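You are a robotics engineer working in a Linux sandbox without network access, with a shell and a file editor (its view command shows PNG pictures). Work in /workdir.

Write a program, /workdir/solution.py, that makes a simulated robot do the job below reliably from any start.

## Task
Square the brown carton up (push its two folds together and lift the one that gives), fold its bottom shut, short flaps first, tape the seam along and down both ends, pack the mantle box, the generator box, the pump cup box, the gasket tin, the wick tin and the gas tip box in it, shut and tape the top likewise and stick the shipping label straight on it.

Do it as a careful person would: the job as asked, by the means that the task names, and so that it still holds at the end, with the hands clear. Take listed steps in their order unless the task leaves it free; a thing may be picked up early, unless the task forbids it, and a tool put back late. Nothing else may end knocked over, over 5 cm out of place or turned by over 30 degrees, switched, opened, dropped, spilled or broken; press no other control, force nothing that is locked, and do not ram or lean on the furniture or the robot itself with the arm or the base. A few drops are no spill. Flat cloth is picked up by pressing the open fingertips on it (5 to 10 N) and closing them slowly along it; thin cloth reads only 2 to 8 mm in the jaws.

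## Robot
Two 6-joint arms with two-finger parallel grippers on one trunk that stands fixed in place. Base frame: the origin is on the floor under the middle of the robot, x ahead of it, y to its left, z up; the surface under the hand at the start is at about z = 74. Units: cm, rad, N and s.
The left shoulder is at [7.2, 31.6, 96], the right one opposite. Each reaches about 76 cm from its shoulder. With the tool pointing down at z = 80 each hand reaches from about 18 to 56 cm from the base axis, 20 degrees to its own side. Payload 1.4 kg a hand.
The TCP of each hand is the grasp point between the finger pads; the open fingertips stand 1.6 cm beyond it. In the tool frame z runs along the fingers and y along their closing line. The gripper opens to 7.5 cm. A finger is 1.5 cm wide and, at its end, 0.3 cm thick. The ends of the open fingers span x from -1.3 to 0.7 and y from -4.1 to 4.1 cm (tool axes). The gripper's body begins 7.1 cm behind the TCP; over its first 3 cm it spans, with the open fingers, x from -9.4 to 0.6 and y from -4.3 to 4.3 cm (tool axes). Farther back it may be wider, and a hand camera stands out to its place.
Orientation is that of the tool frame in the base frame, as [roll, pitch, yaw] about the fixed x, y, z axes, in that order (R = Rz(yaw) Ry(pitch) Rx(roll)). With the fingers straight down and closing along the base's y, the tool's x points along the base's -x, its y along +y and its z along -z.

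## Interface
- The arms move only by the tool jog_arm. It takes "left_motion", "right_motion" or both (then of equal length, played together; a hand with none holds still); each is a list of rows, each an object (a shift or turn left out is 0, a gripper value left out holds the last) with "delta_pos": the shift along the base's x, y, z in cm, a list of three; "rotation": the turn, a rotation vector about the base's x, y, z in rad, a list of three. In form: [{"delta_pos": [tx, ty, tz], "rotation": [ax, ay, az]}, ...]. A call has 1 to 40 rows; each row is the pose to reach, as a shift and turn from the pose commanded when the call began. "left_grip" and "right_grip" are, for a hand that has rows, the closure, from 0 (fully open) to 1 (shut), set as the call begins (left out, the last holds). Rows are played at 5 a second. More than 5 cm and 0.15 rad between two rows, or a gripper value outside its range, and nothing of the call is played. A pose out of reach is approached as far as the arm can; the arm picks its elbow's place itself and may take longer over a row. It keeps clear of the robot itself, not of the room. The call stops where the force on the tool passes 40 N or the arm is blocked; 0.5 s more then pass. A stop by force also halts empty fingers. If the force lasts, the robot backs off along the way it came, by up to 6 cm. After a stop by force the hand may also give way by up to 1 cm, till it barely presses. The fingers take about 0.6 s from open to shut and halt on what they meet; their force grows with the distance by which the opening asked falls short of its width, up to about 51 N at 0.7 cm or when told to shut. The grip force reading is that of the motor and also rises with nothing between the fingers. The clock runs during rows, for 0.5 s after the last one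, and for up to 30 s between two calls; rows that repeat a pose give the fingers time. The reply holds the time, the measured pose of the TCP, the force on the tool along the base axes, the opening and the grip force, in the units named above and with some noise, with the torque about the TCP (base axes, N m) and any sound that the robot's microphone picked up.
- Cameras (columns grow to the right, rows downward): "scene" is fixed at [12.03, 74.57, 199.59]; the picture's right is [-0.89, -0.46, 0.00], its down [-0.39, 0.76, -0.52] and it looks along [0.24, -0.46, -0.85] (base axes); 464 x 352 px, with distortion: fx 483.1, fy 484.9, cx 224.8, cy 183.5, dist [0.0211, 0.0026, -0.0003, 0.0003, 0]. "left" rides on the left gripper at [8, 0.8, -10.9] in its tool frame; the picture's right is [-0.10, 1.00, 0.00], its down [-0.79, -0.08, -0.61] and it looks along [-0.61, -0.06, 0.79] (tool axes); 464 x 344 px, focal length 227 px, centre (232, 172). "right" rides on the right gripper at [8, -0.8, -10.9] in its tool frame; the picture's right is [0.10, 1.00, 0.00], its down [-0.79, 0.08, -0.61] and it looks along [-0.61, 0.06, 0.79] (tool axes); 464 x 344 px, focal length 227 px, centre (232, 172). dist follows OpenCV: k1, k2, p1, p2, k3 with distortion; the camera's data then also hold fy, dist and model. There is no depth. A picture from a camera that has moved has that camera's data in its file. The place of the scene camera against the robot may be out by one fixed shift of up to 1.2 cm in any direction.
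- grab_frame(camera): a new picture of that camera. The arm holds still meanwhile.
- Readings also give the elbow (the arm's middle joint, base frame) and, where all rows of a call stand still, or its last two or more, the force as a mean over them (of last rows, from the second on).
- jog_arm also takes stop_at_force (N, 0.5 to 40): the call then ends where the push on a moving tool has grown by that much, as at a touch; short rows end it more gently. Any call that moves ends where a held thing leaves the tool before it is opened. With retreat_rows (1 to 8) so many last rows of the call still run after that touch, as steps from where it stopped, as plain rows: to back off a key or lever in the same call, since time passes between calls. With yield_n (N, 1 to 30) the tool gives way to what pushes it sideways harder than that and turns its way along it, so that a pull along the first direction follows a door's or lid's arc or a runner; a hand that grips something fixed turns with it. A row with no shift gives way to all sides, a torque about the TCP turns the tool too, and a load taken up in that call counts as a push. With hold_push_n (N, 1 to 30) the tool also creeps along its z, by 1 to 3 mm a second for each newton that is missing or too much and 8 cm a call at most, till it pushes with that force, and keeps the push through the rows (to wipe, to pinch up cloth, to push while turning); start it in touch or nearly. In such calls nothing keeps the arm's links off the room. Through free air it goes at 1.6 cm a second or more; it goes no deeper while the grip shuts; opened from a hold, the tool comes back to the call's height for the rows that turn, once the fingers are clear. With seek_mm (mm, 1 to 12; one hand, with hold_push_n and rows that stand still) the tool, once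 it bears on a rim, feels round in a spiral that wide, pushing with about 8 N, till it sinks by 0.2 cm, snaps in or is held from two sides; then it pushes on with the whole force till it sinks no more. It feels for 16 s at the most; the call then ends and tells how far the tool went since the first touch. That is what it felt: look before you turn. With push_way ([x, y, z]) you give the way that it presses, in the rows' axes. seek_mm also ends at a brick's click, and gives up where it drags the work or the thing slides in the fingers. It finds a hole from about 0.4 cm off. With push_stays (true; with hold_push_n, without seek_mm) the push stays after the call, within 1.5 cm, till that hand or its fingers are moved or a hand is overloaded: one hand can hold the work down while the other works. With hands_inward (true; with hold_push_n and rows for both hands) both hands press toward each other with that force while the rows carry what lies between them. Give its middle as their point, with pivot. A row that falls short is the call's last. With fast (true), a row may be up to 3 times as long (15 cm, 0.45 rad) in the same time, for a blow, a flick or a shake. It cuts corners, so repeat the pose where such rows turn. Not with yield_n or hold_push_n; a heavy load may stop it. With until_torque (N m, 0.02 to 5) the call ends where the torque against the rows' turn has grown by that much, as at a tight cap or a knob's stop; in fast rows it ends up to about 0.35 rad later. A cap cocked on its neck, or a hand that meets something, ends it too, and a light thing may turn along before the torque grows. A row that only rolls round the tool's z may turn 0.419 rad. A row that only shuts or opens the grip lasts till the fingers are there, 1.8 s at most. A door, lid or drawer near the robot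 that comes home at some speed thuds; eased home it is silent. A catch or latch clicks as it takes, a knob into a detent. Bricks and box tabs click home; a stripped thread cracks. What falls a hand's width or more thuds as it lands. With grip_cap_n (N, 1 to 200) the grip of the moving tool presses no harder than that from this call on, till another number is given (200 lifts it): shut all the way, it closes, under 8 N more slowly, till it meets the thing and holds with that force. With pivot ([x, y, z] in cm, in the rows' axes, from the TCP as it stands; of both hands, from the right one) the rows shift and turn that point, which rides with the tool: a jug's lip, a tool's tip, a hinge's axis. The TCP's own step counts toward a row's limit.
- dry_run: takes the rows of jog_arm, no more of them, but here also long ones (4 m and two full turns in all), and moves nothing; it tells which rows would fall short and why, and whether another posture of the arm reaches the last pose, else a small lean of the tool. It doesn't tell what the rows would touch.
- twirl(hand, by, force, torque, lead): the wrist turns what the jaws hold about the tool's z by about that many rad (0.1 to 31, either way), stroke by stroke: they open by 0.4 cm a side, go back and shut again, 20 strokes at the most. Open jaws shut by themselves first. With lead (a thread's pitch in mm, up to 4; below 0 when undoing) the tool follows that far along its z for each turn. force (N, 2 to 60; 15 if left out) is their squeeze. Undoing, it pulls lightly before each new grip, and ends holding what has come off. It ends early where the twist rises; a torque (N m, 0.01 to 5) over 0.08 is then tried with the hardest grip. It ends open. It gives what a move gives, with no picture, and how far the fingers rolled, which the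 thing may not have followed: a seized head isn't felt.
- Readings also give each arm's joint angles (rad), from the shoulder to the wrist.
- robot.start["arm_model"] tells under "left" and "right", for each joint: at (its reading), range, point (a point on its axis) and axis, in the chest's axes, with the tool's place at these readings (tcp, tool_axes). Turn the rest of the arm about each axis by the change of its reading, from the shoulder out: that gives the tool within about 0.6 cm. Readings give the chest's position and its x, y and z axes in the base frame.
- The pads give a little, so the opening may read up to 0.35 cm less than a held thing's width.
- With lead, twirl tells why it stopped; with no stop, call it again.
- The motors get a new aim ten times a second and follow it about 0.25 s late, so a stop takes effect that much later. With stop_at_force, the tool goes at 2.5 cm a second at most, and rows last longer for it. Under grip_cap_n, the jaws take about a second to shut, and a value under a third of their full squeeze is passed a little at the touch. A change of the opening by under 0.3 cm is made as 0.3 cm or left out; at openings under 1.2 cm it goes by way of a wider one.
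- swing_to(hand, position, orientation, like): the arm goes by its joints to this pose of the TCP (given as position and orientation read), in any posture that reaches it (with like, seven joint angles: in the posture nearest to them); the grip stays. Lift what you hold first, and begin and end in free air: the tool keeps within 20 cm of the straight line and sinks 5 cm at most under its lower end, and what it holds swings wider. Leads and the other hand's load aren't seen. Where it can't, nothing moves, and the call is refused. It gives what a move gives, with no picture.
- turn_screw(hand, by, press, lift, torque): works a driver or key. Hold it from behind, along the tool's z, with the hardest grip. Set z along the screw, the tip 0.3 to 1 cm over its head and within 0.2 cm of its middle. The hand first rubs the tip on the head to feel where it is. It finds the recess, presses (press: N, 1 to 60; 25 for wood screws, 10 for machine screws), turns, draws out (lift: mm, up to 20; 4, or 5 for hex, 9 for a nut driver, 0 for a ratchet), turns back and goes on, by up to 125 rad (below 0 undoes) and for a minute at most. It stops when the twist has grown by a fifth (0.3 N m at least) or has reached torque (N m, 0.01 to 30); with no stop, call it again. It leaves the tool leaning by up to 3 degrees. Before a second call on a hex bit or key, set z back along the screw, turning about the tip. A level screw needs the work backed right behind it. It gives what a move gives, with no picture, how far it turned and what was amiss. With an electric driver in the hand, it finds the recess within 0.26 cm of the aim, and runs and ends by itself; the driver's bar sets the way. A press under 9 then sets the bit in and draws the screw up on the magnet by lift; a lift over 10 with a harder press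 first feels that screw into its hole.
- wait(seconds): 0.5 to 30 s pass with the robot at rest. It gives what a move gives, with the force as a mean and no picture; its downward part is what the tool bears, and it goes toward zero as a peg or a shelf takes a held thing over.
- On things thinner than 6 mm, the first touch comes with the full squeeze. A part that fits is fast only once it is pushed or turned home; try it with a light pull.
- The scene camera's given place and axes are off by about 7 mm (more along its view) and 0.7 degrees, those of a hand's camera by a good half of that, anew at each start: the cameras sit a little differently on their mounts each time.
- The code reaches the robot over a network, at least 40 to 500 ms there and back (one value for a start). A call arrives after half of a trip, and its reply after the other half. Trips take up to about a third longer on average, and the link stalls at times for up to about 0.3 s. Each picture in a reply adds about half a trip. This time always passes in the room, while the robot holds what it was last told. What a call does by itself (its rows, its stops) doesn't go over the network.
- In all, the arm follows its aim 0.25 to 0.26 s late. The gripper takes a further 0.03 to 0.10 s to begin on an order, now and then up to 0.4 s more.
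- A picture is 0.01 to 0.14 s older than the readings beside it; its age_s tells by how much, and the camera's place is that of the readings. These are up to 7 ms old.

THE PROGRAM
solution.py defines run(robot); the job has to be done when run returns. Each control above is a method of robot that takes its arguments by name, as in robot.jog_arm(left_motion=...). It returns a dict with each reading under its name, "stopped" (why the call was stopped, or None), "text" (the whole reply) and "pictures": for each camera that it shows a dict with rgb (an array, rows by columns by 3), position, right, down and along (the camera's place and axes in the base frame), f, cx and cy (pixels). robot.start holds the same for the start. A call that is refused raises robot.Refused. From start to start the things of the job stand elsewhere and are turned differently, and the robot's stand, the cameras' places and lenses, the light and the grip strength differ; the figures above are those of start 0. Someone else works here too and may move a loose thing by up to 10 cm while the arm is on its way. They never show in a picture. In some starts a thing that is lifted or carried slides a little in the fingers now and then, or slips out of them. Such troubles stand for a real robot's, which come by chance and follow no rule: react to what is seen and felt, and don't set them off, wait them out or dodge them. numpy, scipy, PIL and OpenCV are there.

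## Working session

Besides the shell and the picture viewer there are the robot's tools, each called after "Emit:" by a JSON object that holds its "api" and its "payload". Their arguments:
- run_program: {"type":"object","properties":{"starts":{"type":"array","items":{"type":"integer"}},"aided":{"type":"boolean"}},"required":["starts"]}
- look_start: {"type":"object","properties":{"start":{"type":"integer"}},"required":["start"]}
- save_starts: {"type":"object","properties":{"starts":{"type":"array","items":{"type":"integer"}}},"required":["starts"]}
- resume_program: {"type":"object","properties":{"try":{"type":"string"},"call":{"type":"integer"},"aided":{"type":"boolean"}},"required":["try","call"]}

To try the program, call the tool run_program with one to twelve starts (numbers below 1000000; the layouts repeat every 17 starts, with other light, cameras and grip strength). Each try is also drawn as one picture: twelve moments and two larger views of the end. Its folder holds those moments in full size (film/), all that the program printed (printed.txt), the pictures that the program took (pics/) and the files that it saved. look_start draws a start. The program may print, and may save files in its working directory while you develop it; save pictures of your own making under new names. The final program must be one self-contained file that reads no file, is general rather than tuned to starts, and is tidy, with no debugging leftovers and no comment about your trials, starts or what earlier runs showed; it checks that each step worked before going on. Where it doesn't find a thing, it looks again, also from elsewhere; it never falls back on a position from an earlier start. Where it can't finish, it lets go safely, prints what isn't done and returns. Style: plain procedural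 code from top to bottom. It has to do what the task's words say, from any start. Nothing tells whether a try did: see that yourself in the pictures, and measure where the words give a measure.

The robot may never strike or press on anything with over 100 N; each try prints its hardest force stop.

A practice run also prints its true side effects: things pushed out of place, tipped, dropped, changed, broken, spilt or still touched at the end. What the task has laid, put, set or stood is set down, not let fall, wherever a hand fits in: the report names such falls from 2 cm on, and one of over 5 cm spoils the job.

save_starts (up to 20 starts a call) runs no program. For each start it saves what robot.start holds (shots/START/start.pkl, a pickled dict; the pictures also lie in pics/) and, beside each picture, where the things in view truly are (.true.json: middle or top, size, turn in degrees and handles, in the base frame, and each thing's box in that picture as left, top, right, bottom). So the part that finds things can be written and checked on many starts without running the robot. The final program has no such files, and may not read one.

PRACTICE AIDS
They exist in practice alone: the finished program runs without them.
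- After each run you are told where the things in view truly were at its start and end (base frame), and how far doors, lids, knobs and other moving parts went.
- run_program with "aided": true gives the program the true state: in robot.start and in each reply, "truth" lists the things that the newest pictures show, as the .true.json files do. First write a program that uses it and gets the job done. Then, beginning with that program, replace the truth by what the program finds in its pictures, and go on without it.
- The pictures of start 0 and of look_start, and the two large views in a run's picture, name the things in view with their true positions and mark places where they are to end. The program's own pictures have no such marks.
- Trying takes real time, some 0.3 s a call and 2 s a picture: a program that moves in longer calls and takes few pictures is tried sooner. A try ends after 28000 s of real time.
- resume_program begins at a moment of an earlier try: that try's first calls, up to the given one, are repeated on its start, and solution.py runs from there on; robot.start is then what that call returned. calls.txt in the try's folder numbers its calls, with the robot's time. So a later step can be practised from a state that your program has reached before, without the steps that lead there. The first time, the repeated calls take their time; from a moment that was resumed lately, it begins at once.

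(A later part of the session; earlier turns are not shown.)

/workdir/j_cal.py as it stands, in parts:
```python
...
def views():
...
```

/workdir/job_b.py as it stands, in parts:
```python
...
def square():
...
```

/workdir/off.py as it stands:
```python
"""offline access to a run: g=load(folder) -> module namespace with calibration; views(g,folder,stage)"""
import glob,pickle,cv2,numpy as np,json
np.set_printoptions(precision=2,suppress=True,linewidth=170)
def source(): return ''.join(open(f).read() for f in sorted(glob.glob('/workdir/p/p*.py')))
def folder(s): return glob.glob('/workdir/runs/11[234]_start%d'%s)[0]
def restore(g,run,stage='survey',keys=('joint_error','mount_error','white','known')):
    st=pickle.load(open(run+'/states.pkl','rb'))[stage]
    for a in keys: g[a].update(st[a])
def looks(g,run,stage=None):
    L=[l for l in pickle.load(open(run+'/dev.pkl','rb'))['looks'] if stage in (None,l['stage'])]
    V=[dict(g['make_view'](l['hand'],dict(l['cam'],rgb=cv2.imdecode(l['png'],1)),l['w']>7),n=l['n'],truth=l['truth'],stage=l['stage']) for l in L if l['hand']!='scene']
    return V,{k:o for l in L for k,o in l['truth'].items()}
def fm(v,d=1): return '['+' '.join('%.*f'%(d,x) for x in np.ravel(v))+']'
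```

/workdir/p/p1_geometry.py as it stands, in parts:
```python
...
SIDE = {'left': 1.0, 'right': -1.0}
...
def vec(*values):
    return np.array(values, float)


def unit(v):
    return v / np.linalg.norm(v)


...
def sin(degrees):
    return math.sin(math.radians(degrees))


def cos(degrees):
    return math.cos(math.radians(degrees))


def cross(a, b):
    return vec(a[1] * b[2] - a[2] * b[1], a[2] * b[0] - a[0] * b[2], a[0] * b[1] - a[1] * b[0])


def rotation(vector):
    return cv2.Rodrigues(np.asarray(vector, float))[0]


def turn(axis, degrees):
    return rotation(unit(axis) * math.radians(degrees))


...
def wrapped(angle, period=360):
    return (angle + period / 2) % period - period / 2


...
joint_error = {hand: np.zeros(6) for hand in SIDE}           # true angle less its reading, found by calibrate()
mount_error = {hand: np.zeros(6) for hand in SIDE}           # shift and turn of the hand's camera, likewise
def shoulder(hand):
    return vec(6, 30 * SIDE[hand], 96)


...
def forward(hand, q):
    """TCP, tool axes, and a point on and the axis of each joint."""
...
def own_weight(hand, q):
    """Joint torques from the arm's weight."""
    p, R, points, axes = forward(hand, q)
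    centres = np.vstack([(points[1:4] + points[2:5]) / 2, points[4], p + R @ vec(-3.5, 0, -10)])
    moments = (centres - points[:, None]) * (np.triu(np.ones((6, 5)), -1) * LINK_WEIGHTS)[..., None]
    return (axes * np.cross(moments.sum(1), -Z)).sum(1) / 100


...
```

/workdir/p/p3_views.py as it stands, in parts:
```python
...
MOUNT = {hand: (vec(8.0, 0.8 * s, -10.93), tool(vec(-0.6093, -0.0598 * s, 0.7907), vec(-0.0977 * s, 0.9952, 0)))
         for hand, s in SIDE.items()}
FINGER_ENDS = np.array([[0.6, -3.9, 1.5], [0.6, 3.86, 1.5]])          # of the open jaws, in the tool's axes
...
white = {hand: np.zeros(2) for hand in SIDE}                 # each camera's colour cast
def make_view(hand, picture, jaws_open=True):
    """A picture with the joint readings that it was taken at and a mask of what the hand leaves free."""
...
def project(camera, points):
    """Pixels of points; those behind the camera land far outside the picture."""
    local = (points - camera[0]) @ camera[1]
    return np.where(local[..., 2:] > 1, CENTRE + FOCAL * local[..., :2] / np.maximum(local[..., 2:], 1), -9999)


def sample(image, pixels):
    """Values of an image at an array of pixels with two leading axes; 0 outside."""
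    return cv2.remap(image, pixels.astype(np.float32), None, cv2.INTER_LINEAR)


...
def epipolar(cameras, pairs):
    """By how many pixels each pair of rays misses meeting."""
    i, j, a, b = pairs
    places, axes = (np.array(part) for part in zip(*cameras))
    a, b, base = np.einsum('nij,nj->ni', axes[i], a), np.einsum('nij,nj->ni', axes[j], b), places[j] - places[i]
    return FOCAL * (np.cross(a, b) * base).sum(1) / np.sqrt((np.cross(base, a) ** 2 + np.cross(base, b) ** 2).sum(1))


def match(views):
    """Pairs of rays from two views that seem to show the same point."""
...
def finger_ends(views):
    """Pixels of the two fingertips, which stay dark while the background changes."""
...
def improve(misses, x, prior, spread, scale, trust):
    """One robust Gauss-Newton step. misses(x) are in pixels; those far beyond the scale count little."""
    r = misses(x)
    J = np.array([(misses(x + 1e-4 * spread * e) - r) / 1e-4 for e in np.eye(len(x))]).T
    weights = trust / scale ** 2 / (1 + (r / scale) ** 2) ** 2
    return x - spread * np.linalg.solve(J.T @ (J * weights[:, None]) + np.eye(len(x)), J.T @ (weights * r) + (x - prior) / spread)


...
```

View /workdir/v/m.png

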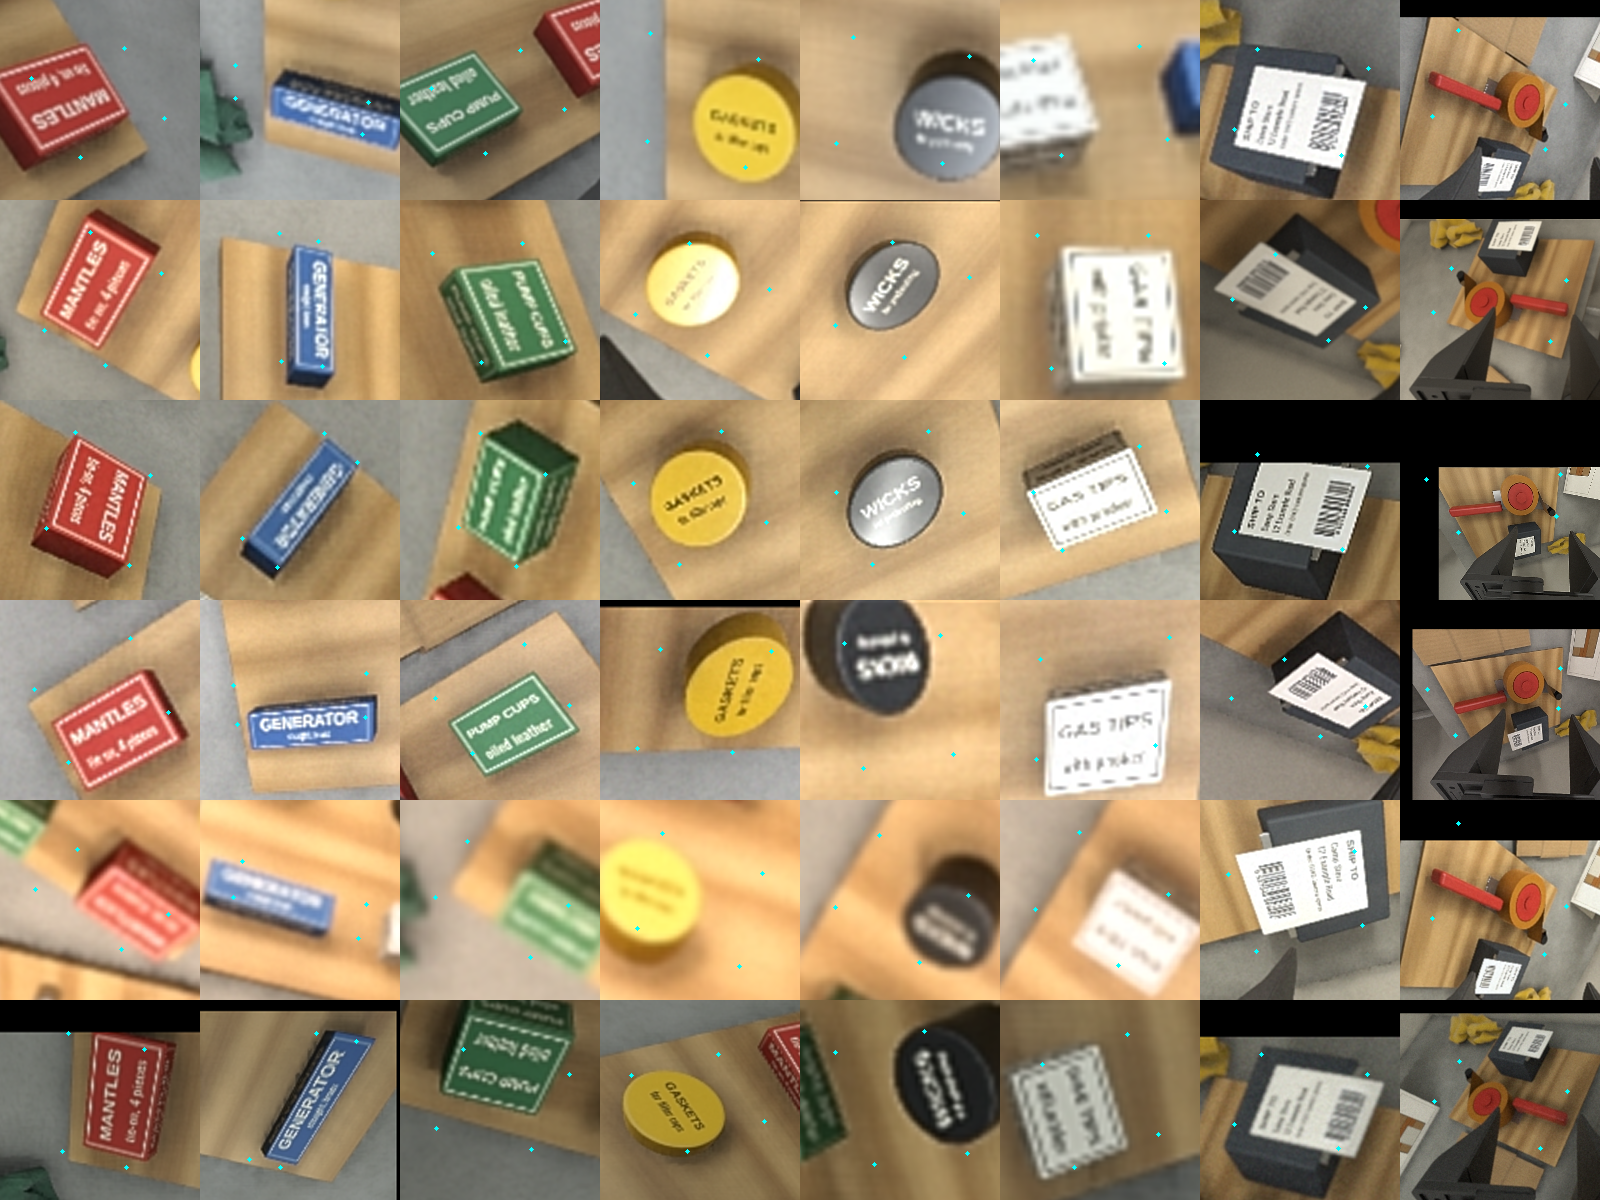

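```bash
cd /workdir; cat > t.py <<'E'
from off import *
exec(source()); g=globals(); rows=[]
s=0
restore(g,folder(s)); V,T=looks(g,folder(s))
for v in V[0::2]:
    im=v['rgb'].copy()
    for n in ('mantle box','generator box','pump cup box','gasket tin','wick tin','gas tip box','order board','brown carton'):
        o=T[n]; c=np.array(o['centre']); P=c+np.array([[1,1,1],[1,-1,1],[-1,-1,1],[-1,1,1]])*np.array(o['size'])/2@turn(Z,o['yaw']).T
        u=project(v['camera'],P)
        if u.min()>-5000: cv2.polylines(im,[(u*16).astype('int32')],True,(0,255,255),1,cv2.LINE_AA,4)
    rows.append(im[:260])
cv2.imwrite('v/m.png',np.vstack([np.hstack(rows[i:i+4]) for i in (0,4,8)])[:,:,::-1])
P=match(V); r=epipolar([v['camera'] for v in V],P); print(len(r),np.median(abs(r)))
for k in range(24): m=(P[0]==k)|(P[1]==k); print(k,m.sum(),'%.2f'%np.median(abs(r[m])),end=' | ')
E
python3 t.py
```

```text
8760 0.42793085208196285
0 988 0.48 | 1 615 0.47 | 2 727 0.48 | 3 370 0.54 | 4 342 0.88 | 5 183 1.26 | 6 1213 0.36 | 7 657 0.48 | 8 614 0.33 | 9 356 0.61 | 10 800 0.31 | 11 1066 0.34 | 12 350 0.58 | 13 529 0.91 | 14 135 0.96 | 15 105 1.05 | 16 703 0.80 | 17 1243 0.43 | 18 880 0.29 | 19 1302 0.35 | 20 1176 0.33 | 21 861 0.36 | 22 1296 0.46 | 23 1009 0.38 | 
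```

View /workdir/v/m.png

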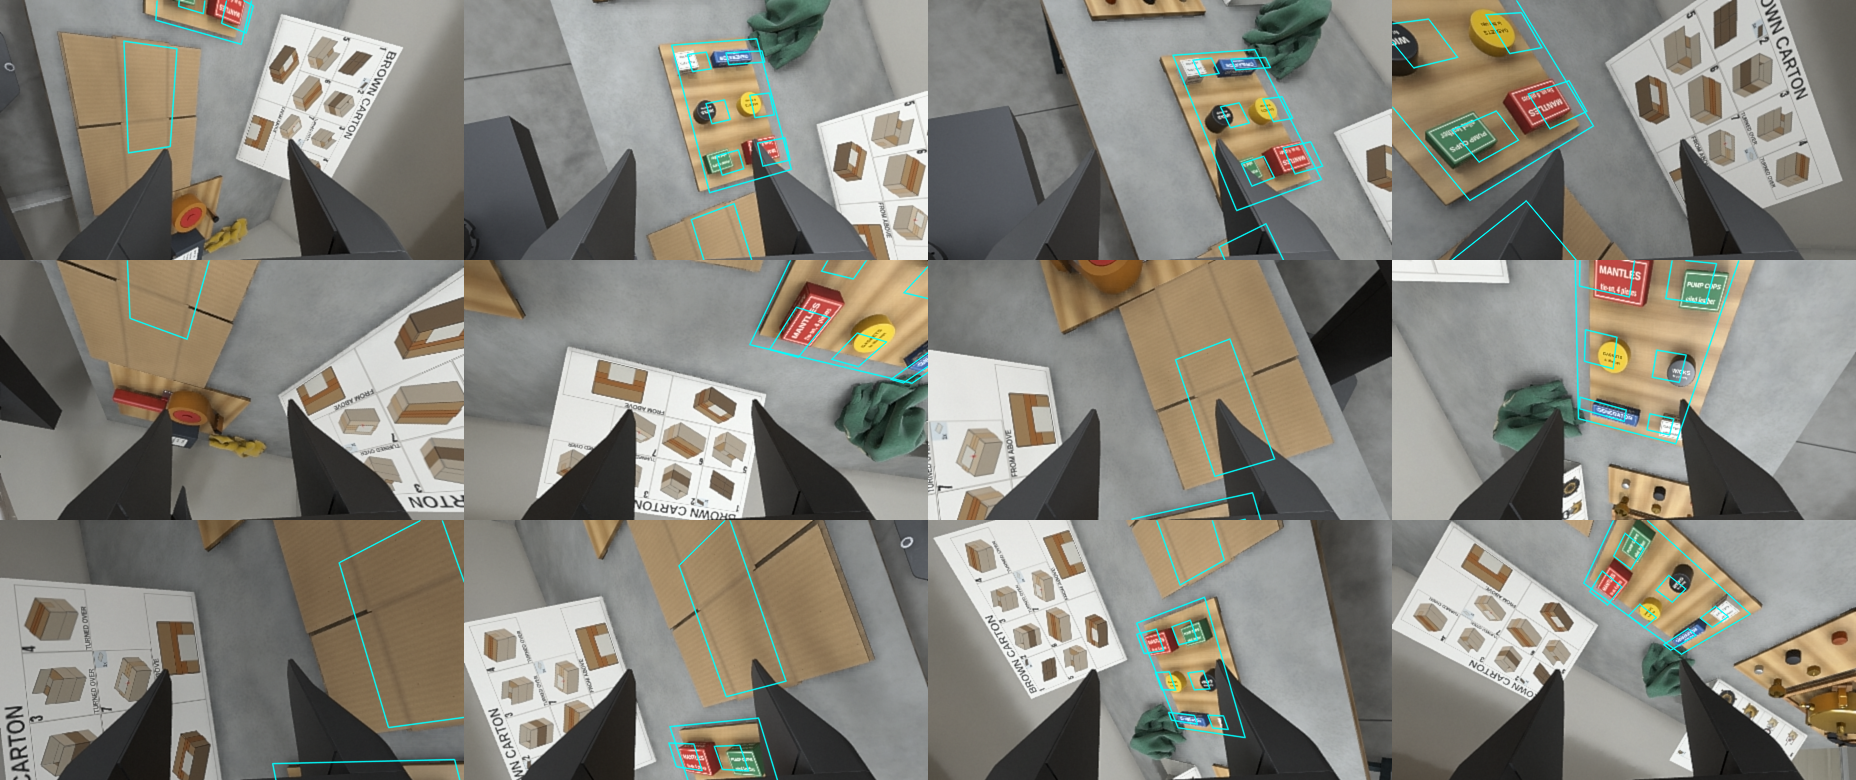

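```bash
cd /workdir; cat > p/p4_fit.py <<'E'


# ---------------------------------------------------------------- finding things

HUES = {'tan': (57, 24, 0.16), 'red': (5, 24, 0.25), 'blue': (-125, 45, 0.13), 'green': (135, 35, 0.14),
        'yellow': (81, 11, 0.55), 'orange': (58, 18, 0.75)}          # hue, its tolerance, least saturation


def ramp(values, middle, span):
    return np.clip((values - middle) / span + 0.5, 0, 1)


def tones(view):
    return np.log(cv2.GaussianBlur(view['rgb'].astype(np.float32), (0, 0), 0.7) + 8)


def balance(views):
    """Take each camera's colour cast from the greys that fill most of its pictures."""
    for hand in SIDE:
        chroma = -np.diff(np.vstack([tones(view)[view['free'] > 0][::11] for view in views if view['hand'] == hand]))
        for radius in (0.25, 0.15, 0.1, 0.08, 0.08):
            white[hand] = np.median(chroma[np.linalg.norm(chroma - white[hand], axis=1) < radius], axis=0)


def colour_map(view, colour):
    """How well each pixel has the colour, from 0 to 1."""
    if colour not in view:
        tone = tones(view)
        a, b = np.moveaxis(-np.diff(tone) - white[view['hand']].astype(np.float32), 2, 0)
        saturation = np.hypot(a, b)
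        if colour in HUES:
            hue, tolerance, least = HUES[colour]
            off = np.abs(wrapped(np.degrees(np.arctan2(b, a)) - hue))
            view[colour] = ramp(saturation, least, 0.6 * least) * ramp(-off, -tolerance, 0.6 * tolerance)
        else:
            wood = tone[..., 1][colour_map(view, 'tan') * view['free'] > 0.5]
            light = tone[..., 1] - (np.percentile(wood, 65) if len(wood) > 500 else np.median(tone[..., 1]))
            shade = {'white': ramp(light, 0.22, 0.15), 'black': ramp(-light, 0.4, 0.3), 'plain': 1}[colour]
            view[colour] = ramp(-saturation, -0.16, 0.1) * shade
    return view[colour]


def edge_maps(view, colour, blur):
    """The slope of the colour's map, and the strength of any edges by twice their direction."""
    if 'edges' not in view:
        tone = tones(view)
        planes = np.dstack([tone.mean(2), -1.5 * np.diff(tone)])
        dx, dy = (cv2.Sobel(planes, -1, i, 1 - i, scale=1 / 8) for i in (1, 0))
        doubled = np.dstack([(dx * dx - dy * dy).sum(2), 2 * (dx * dy).sum(2)])
        size = np.linalg.norm(doubled, axis=2, keepdims=True) ** 0.5
        view['edges'] = doubled / (size + 0.01) / (size + 0.07)
    if (colour, blur) not in view:
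        slopes = [cv2.Sobel(colour_map(view, colour), -1, i, 1 - i, scale=1 / 8) for i in (1, 0)]
        maps = np.dstack(slopes + [0.35 * view['edges']]) * view['free'][..., None]
        view[colour, blur] = cv2.GaussianBlur(maps, (0, 0), blur) * (2.5 * math.hypot(blur, 1))
    return view[colour, blur]


def covered(rays, corners, faces, before=np.inf):
    """Which rays meet one of the faces before so many of their lengths; all as seen from the camera."""
    hidden = np.zeros(len(rays), bool)
    for face in faces:
        v = corners[face]
        sides = np.cross(v, np.roll(v, -1, 0))
        normal = sides.sum(0)
        depth = normal @ v[0]
        hidden |= (rays @ sides.T * depth > 0).all(1) & (abs(depth) < before * np.abs(rays @ normal) + 1e-9)
    return hidden


def fit(model, x, spread, views, colour, rounds=16):
    """Fit a model, which maps parameters to corners and faces, to the views.

    Gives the parameters and how well the model's edges are borne out, which is about 1 at best.
    """
    x, scatter, random = np.array(x, float), np.diag(np.square(spread)), np.random.default_rng(0)
    prior = x.copy()
    corners, faces = model(x)
    edges = {tuple(sorted(pair)) for face in faces for pair in zip(face, face[1:] + face[:1])}
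    spacing = sum(np.linalg.norm(corners[i] - corners[j]) for i, j in edges) / 220
    spots = [(i, j, (k + 0.5) / n) for i, j in edges
             for n in [math.ceil(np.linalg.norm(corners[i] - corners[j]) / spacing)] for k in range(n)]
    first, second, part = (np.array(column) for column in zip(*spots))
    for blur in np.repeat([5, 3, 1.7, 0.8], rounds // 4):
        tries = np.vstack([x, random.multivariate_normal(x, scatter, 50 + 25 * len(x))])
        shapes = np.array([model(one)[0] for one in tries])
        along = shapes[:, second] - shapes[:, first]
        points = shapes[:, first] + along * part[:, None]
        scores, count = np.zeros(len(tries)), 30
        for view in views:
            place = view['camera'][0]
            rays = points[0] - place
            seen = sample(view['free'], project(view['camera'], points[:1]))[0] > 0
            if seen.sum() < 10:
                continue
            seen &= ~covered(rays, shapes[0] - place, faces, 0.985)
            across = np.cross(along[0, seen], rays[seen])
            across *= 0.008 * np.linalg.norm(rays[seen], axis=1, keepdims=True) / np.linalg.norm(across, axis=1, keepdims=True)
            inward = 1.0 * covered(rays[seen] + across, shapes[0] - place, faces) - covered(rays[seen] - across, shapes[0] - place, faces)
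            pixels = project(view['camera'], points[:, seen])
            tangent = project(view['camera'], points[:, seen] + 0.01 * along[:, seen]) - pixels
            dx, dy = np.moveaxis(tangent / (np.linalg.norm(tangent, axis=2, keepdims=True) + 1e-9), 2, 0)
            maps = np.moveaxis(sample(edge_maps(view, colour, blur), pixels), 2, 0)
            scores += (inward * (maps[0] * dy - maps[1] * dx) + maps[2] * (dy * dy - dx * dx) - 2 * maps[3] * dx * dy).sum(1) / 2
            count += seen.sum()
        scores = scores / count - 0.004 * (((tries - prior) / spread) ** 2).sum(1)
        best = tries[np.argsort(-scores)[:len(tries) // 10]]
        scatter = 0.3 * scatter + 0.7 * (best - x).T @ (best - x) / len(best)
        x = best.mean(0)
    return x, scores.max()


def prism(outline, low, high):
    """Corners and faces of an upright solid."""
    n = len(outline)
    sides = [[k, (k + 1) % n, n + (k + 1) % n, n + k] for k in range(n)]
    return np.vstack([outline + high * Z, outline + low * Z]), [list(range(n))] + sides * (low < high)


def rectangle(length, breadth):
    return np.array([[1, 1, 0], [-1, 1, 0], [-1, -1, 0], [1, -1, 0]]) * vec(length, breadth, 0) / 2


def circle(diameter):
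    return np.array([[cos(angle), sin(angle), 0] for angle in range(0, 360, 24)]) * diameter / 2


def joined(*solids):
    starts = np.cumsum([0] + [len(corners) for corners, _ in solids])
    return (np.vstack([corners for corners, _ in solids]),
            [[start + k for k in face] for start, (_, faces) in zip(starts, solids) for face in faces])


def placed(solid):
    """The model of a rigid thing, whose parameters are its x, y, heading and, if given, a change of height."""
    return lambda x: (solid[0] @ turn(Z, x[2]).T + vec(x[0], x[1], sum(x[3:])), solid[1])


CELL = 0.4
GRID = np.dstack(np.meshgrid(np.arange(14, 90, CELL), np.arange(-76, 76, CELL), [0], indexing='ij'))


def overhead(views, colour, height):
    """How well each cell of the grid has the colour, supposing that it lies at the height."""
    total, weight = 0, 0.05
    points = GRID + height * Z
    for view in views:
        pixels, sight = project(view['camera'], points), view['camera'][0] - points
        steep = sample(view['free'], pixels) * (sight[..., 2] / np.linalg.norm(sight, axis=2)) ** 4
        total, weight = total + steep * sample(colour_map(view, colour), pixels), weight + steep
    return (total / weight).astype(np.float32)


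def likeliest(plan, outline, headings, allowed=1, rim=1.6):
    """Where and how turned an outline covers most of a plan, and least around it: x, y, heading, and how well."""
    reach = math.ceil((np.linalg.norm(outline, axis=1).max() + rim) / CELL) + 2
    best = []
    for angle in headings:
        inside = np.zeros((2 * reach + 1,) * 2, np.uint8)
        cv2.fillPoly(inside, [((outline @ turn(Z, angle).T)[:, 1::-1] / CELL + reach).round().astype(np.int32)], 1)
        around = (cv2.distanceTransform(1 - inside, cv2.DIST_L2, 3) < rim / CELL) & (inside == 0)
        response = cv2.filter2D(plan, -1, inside / inside.sum() - around / around.sum()) * allowed
        best.append((*GRID.reshape(-1, 3)[response.argmax(), :2], angle, response.max()))
    return np.array(max(best, key=lambda one: one[3]))
E
cat > t.py <<'E'
from off import *
import time,sys
exec(source()); g=globals()
IT={'mantle box':('red',7,5,3),'generator box':('blue',9,2.6,2.4),'pump cup box':('green',5,4,2.8),'gasket tin':('yellow',5,0,2.4),'wick tin':('plain',4.2,0,3.2),'gas tip box':('white',4.2,3.6,2.6),'shipping label':('white',7.6,11.4,0),'order board':('tan',21,32,1.2),'packing tool board':('tan',30,35,1.2)}
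for s in range(17):
    restore(g,folder(s)); V,T=looks(g,folder(s)); balance(V); t=time.time(); out=[]
    for n in ('mantle box','generator box','pump cup box','shipping label','packing tool board'):
        col,l,w,h=IT[n]; o=T[n]; z=o['foot_top_z'][1] if h else 82.7; O=rectangle(l,w) if w else circle(l)
        x,q=fit(placed(prism(O,z-h*(col!='white'),z)),[*o['centre'][:2],o['yaw'],0],[1.5,1.5,4,.7],V,col)
        out.append(fm(x-[*o['centre'][:2],o['yaw'],0])+'%.2f'%q)
    print(s,*out,'%.1fs'%(time.time()-t))
E
python3 t.py
```

```text
0 [-1.8 1.0 1.9 -0.2]0.55 [-2.3 0.9 2.4 -0.3]0.43 [-1.8 0.9 1.8 -0.2]0.54 [0.0 1.2 1.5 -0.4]0.72 [-0.4 1.3 1.9 -0.4]0.43 3.9s
1 [1.4 -1.1 -0.6 -0.5]0.50 [1.4 -1.5 -1.6 -0.9]0.44 [1.7 -1.4 -2.2 -0.8]0.43 [-0.5 -1.0 -1.5 -0.4]0.73 [-0.3 -1.0 -1.6 -0.6]0.43 3.4s
2 [0.3 0.6 0.8 -0.6]0.57 [-0.1 0.5 1.1 -0.4]0.44 [0.2 0.6 0.6 -0.6]0.60 [1.2 0.3 -0.1 -1.0]0.68 [0.7 0.5 0.7 -0.7]0.51 3.4s
3 [0.7 -0.8 -1.2 -0.4]0.54 [0.8 -0.5 -0.9 -0.2]0.51 [0.6 -0.8 1.3 -0.6]0.51 [-1.7 0.1 -1.1 -0.2]0.78 [-1.5 -0.1 -1.8 -0.4]0.56 2.7s
4 [1.2 -0.3 0.7 -0.1]0.60 [1.7 0.1 0.3 -0.7]0.45 [1.3 -0.2 0.5 -0.1]0.53 [1.1 0.1 -0.3 -0.6]0.65 [1.0 0.1 -0.1 -0.6]0.52 2.6s
5 [-0.7 -0.1 0.3 0.0]0.61 [-0.7 -0.1 0.5 -0.5]0.53 [-0.6 -0.1 0.3 -0.0]0.51 [-0.2 -0.1 0.9 -0.8]0.69 [-0.7 0.1 -0.0 -0.4]0.58 2.5s
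6 [-1.9 1.1 -0.1 -0.7]0.46 [-1.9 0.8 0.8 -0.5]0.44 [-1.6 1.1 2.1 -0.6]0.46 [0.1 1.0 1.1 -0.8]0.76 [-0.4 1.1 1.0 -0.6]0.48 3.0s
7 [0.2 -0.0 -0.7 -0.4]0.55 [0.3 -0.1 -0.3 -0.2]0.65 [0.2 0.1 0.7 -0.4]0.50 [-0.2 0.1 -1.0 -0.4]0.77 [-0.3 0.0 -0.8 -0.5]0.56 3.0s
8 [-0.5 -0.1 -0.6 0.1]0.59 [-0.4 -0.0 -0.6 -0.4]0.53 [-0.3 0.0 -1.8 -0.2]0.49 [-0.7 -0.0 0.3 -0.3]0.73 [-0.7 0.0 -0.1 -0.1]0.57 2.7s
9 [-1.0 1.3 1.2 -0.2]0.55 [-1.5 1.0 2.0 -0.0]0.68 [-1.1 1.0 0.7 -0.1]0.47 [0.9 1.3 0.9 -0.5]0.72 [0.5 1.3 1.7 -0.4]0.48 2.9s
10 [-0.1 1.9 1.6 -0.8]0.53 [-0.7 1.7 1.9 -0.8]0.60 [0.0 1.5 0.4 -0.6]0.53 [2.3 2.3 0.4 -0.8]0.56 [2.2 2.0 2.3 -0.9]0.43 3.5s
11 [-0.8 0.6 1.0 -0.7]0.62 [-1.1 0.5 2.5 -0.7]0.45 [-0.7 0.5 0.2 -0.5]0.54 [0.3 0.8 1.1 -0.5]0.83 [0.1 0.7 1.5 -0.6]0.54 3.0s
12 [-2.1 1.4 -0.2 -0.8]0.46 [-1.5 1.0 0.1 -0.7]0.41 [-2.2 1.4 -0.4 -0.7]0.38 [1.0 1.5 1.8 -1.0]0.73 [0.4 1.6 1.8 -1.1]0.45 2.9s
13 [-1.3 -0.2 -0.0 -0.5]0.52 [-1.3 -0.3 1.6 -0.4]0.56 [-1.3 -0.2 -0.4 -0.4]0.48 [-1.3 0.1 -0.7 -0.6]0.70 [-1.5 0.1 0.1 -0.6]0.50 3.6s
14 [-1.2 -0.0 0.0 -0.5]0.51 [-1.1 0.1 -0.1 -0.3]0.49 [-1.2 -0.0 -0.5 -0.4]0.40 [-1.1 0.3 -0.2 -0.4]0.84 [-1.2 0.1 -0.1 -0.5]0.53 3.0s
15 [-0.6 -0.5 0.3 -0.2]0.59 [-0.4 -0.6 0.4 -0.3]0.44 [-0.5 -0.3 0.5 -0.2]0.58 [-1.0 -0.1 -0.3 -0.3]0.80 [-1.0 -0.1 -0.3 -0.4]0.52 3.4s
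16 [-1.3 -0.3 0.1 -0.6]0.51 [-1.2 -0.2 0.2 -0.4]0.55 [-1.4 -0.2 -0.5 -0.6]0.50 [-1.4 0.0 0.7 -1.1]0.73 [-1.7 0.1 0.2 -0.9]0.50 3.4s
```

```bash
cd /workdir; cat > t.py <<'E'
from off import *
import time,sys
exec(source()); g=globals()
def cam2(v,y):
    p,R,P,A=forward(v['hand'],v['q']+y[:6]+y[24:30]*v['tau']+y[30:36]*np.tanh(v['tau']/.05)); place,axes=MOUNT[v['hand']]
    p=p+R@y[15:18]+y[18]*unit(P[2]-P[1])+y[19]*unit(P[3]-P[2])+y[20]*unit(P[4]-P[3])
    B=rotation(y[21:24]); s=shoulder(v['hand']); p=s+B@(p-s)+y[12:15]; R=B@R
    return p+R@(place+y[6:9]),R@axes@rotation(y[9:12])
base=np.r_[np.radians([1.3,.6,.8,2,1.5,1.5]),[.25]*3,[.005]*3,np.full(24,1e-6)]
def mode(**k):
    s=base.copy()
    for n,v in k.items(): s[dict(b=slice(12,15),t=slice(15,18),l=slice(18,21),r=slice(21,23),f=slice(24,30),p=slice(30,36))[n]]=v
    return np.tile(s,2)
for s in (0,10,12):
    restore(g,folder(s)); V,T=looks(g,folder(s))
    if s==12:
        V+=[make_view(d['h'],d['cam']) for d in []]
    for v in V: v['tau']=own_weight(v['hand'],v['q'])
    pairs=match(V); ends={h:finger_ends([v for v in V if v['hand']==h]) for h in SIDE}
    def misses(x):
        e=dict(zip(SIDE,x.reshape(2,-1)))
        tips=[project((MOUNT[h][0]+y[6:9],MOUNT[h][1]@rotation(y[9:12])),FINGER_ENDS)-ends[h] for h,y in e.items()]
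        return np.r_[epipolar([cam2(v,e[v['hand']]) for v in V],pairs),np.tile(np.ravel(tips),40)/2]
    for k in ({},dict(b=1.5),dict(t=1.5),dict(b=1.5,t=1.5),dict(b=1.5,r=.02),dict(b=1.5,l=.5),dict(b=1.5,f=np.radians([.1,.1,.1,1,1,1]),p=.005)):
        x=np.concatenate([np.r_[joint_error[h],mount_error[h],np.zeros(24)] for h in SIDE]); sp=mode(**k)
        for c in (6,4,3,2,1.5,1,1,1): x=improve(misses,x,0,sp,c,.08)
        r=abs(misses(x)); print(s,list(k),'%.3f %.3f'%(np.median(r),np.mean(np.minimum(r,2))))
        for y,q in zip(x.reshape(2,-1),sp.reshape(2,-1)):
            y=y.copy(); y[:6]=np.degrees(y[:6]); y[21:]=np.degrees(y[21:]); print('      ',y[:6],y[12:][q[12:]>1e-5])
E
python3 t.py
```

```text
0 [] 0.411 0.687
       [-1.12 -0.07 -0.12  3.51  0.25  0.28] []
       [ 0.75 -0.25 -0.24  0.25 -1.58  2.29] []
0 ['b'] 0.384 0.670
       [-0.22 -0.23 -0.38  3.73  0.18  0.34] [ 0.42  0.18 -0.44]
       [ 0.1  -0.11  0.11 -0.   -1.46  2.24] [-0.42 -0.18  0.44]
0 ['t'] 0.410 0.690
       [-1.02 -0.07 -0.16  3.53  0.25  0.3 ] [-0.11  0.03  0.13]
       [ 0.66 -0.3  -0.26  0.32 -1.59  2.22] [-0.02 -0.22  0.13]
0 ['b', 't'] 0.386 0.674
       [-0.24 -0.23 -0.38  3.72  0.19  0.35] [ 0.4   0.13 -0.44 -0.09  0.04  0.08]
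       [ 0.08 -0.14  0.06  0.08 -1.46  2.17] [-0.4  -0.13  0.44 -0.06 -0.16  0.18]
0 ['b', 'r'] 0.387 0.670
       [-0.24 -0.24 -0.38  3.72  0.18  0.34] [ 0.43  0.16 -0.27  0.08  0.12]
       [ 0.1  -0.08  0.12 -0.   -1.45  2.23] [-0.43 -0.16  0.27  0.08 -0.12]
0 ['b', 'l'] 0.366 0.658
       [-0.34 -0.18 -0.29  3.73  0.19  0.35] [ 0.5   0.09 -0.51  0.01  0.    0.22]
       [ 0.06  0.    0.25 -0.06 -1.42  2.18] [-0.5  -0.09  0.51  0.15  0.08  0.35]
0 ['b', 'f', 'p'] 0.339 0.627
       [-0.51  0.25 -0.07  3.66  0.13  0.19] [ 0.47 -0.14 -0.31  0.   -0.01 -0.03 -0.36 -0.33  0.12  0.    0.06 -0.01  0.22  0.21  0.12]
       [-0.14  0.33  0.13 -0.06 -1.43  2.12] [-0.47  0.14  0.31  0.   -0.02  0.01 -0.48 -0.35  0.02  0.    0.08  0.02  0.19  0.1   0.  ]
10 [] 0.404 0.680
       [-2.53  0.08  0.17 -0.01 -1.32 -2.93] []
       [ 1.56 -0.12 -0.37 -4.31 -1.56  1.09] []
10 ['b'] 0.395 0.673
       [-0.72  0.1   0.27 -0.07 -1.31 -2.95] [0.95 0.2  0.16]
       [ 0.02 -0.22 -0.49 -4.26 -1.57  1.11] [-0.95 -0.2  -0.16]
10 ['t'] 0.398 0.674
       [-2.65  0.07  0.17  0.01 -1.3  -2.95] [-0.    0.04  0.08]
       [ 1.68 -0.19 -0.5  -4.16 -1.56  1.11] [-0.08  0.12  0.43]
10 ['b', 't'] 0.395 0.669
       [-0.77  0.08  0.26 -0.04 -1.29 -2.97] [1.   0.15 0.12 0.   0.05 0.07]
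       [ 0.01 -0.26 -0.6  -4.13 -1.57  1.12] [-1.   -0.15 -0.12 -0.1   0.12  0.44]
10 ['b', 'r'] 0.391 0.671
       [-0.79  0.09  0.26 -0.06 -1.31 -2.94] [ 0.93  0.09 -0.02  0.08 -0.17]
       [-0.05 -0.25 -0.52 -4.26 -1.58  1.11] [-0.93 -0.09  0.02 -0.07  0.17]
10 ['b', 'l'] 0.357 0.646
       [-0.77  0.17  0.32 -0.08 -1.24 -3.  ] [ 0.8  -0.05  0.06  0.06  0.04  0.25]
       [-0.14 -0.15 -0.22 -4.35 -1.57  1.11] [-0.8   0.05 -0.06 -0.05 -0.17  0.33]
10 ['b', 'f', 'p'] 0.340 0.628
       [-0.81  0.37  0.3  -0.17 -1.27 -2.99] [ 0.79 -0.08  0.03  0.   -0.01 -0.01 -0.22 -0.19 -0.01  0.    0.09  0.04  0.11  0.12 -0.03]
       [-0.18 -0.02 -0.07 -4.17 -1.64  1.05] [-0.79  0.08 -0.03  0.    0.01 -0.01 -0.4  -0.    0.15  0.   -0.   -0.01  0.1   0.2   0.19]
12 [] 0.440 0.714
       [-1.53  0.07  0.17  2.12 -0.4  -2.27] []
       [ 1.3   0.28 -0.4  -2.37 -1.09  0.09] []
12 ['b'] 0.427 0.701
       [-0.29 -0.06  0.01  2.24 -0.45 -2.24] [ 0.67  0.11 -0.38]
       [ 0.24  0.42 -0.14 -2.56 -0.99  0.03] [-0.67 -0.11  0.38]
12 ['t'] 0.452 0.719
       [-1.62  0.03  0.37  1.94 -0.4  -2.32] [ 0.26  0.31 -0.49]
       [ 1.39  0.25 -0.44 -2.35 -1.11  0.09] [0.05 0.05 0.03]
12 ['b', 't'] 0.428 0.705
       [-0.32 -0.09  0.17  2.08 -0.45 -2.28] [ 0.73  0.1  -0.45  0.28  0.31 -0.56]
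       [ 0.25  0.42 -0.16 -2.55 -1.    0.04] [-0.73 -0.1   0.45  0.02  0.1   0.1 ]
12 ['b', 'r'] 0.427 0.701
       [-0.28 -0.06  0.01  2.24 -0.45 -2.24] [ 0.67  0.12 -0.32  0.09  0.01]
       [ 0.24  0.42 -0.14 -2.57 -0.99  0.03] [-0.67 -0.12  0.32  0.11 -0.01]
12 ['b', 'l'] 0.416 0.692
       [-0.34  0.01 -0.01  2.24 -0.45 -2.24] [ 0.66 -0.03 -0.56  0.07 -0.02  0.03]
       [ 0.17  0.5  -0.04 -2.59 -0.96 -0.01] [-0.66  0.03  0.56  0.01 -0.05  0.25]
12 ['b', 'f', 'p'] 0.397 0.676
       [-0.51  0.23  0.08  2.1  -0.46 -2.36] [ 0.62 -0.28 -0.23  0.   -0.    0.01 -0.17 -0.09  0.04  0.    0.05  0.01  0.18  0.14  0.02]
       [-0.03  0.42  0.11 -2.24 -1.01 -0.08] [-0.62  0.28  0.23  0.    0.   -0.05 -0.42 -0.32  0.06  0.    0.1   0.01  0.14  0.12  0.06]
```

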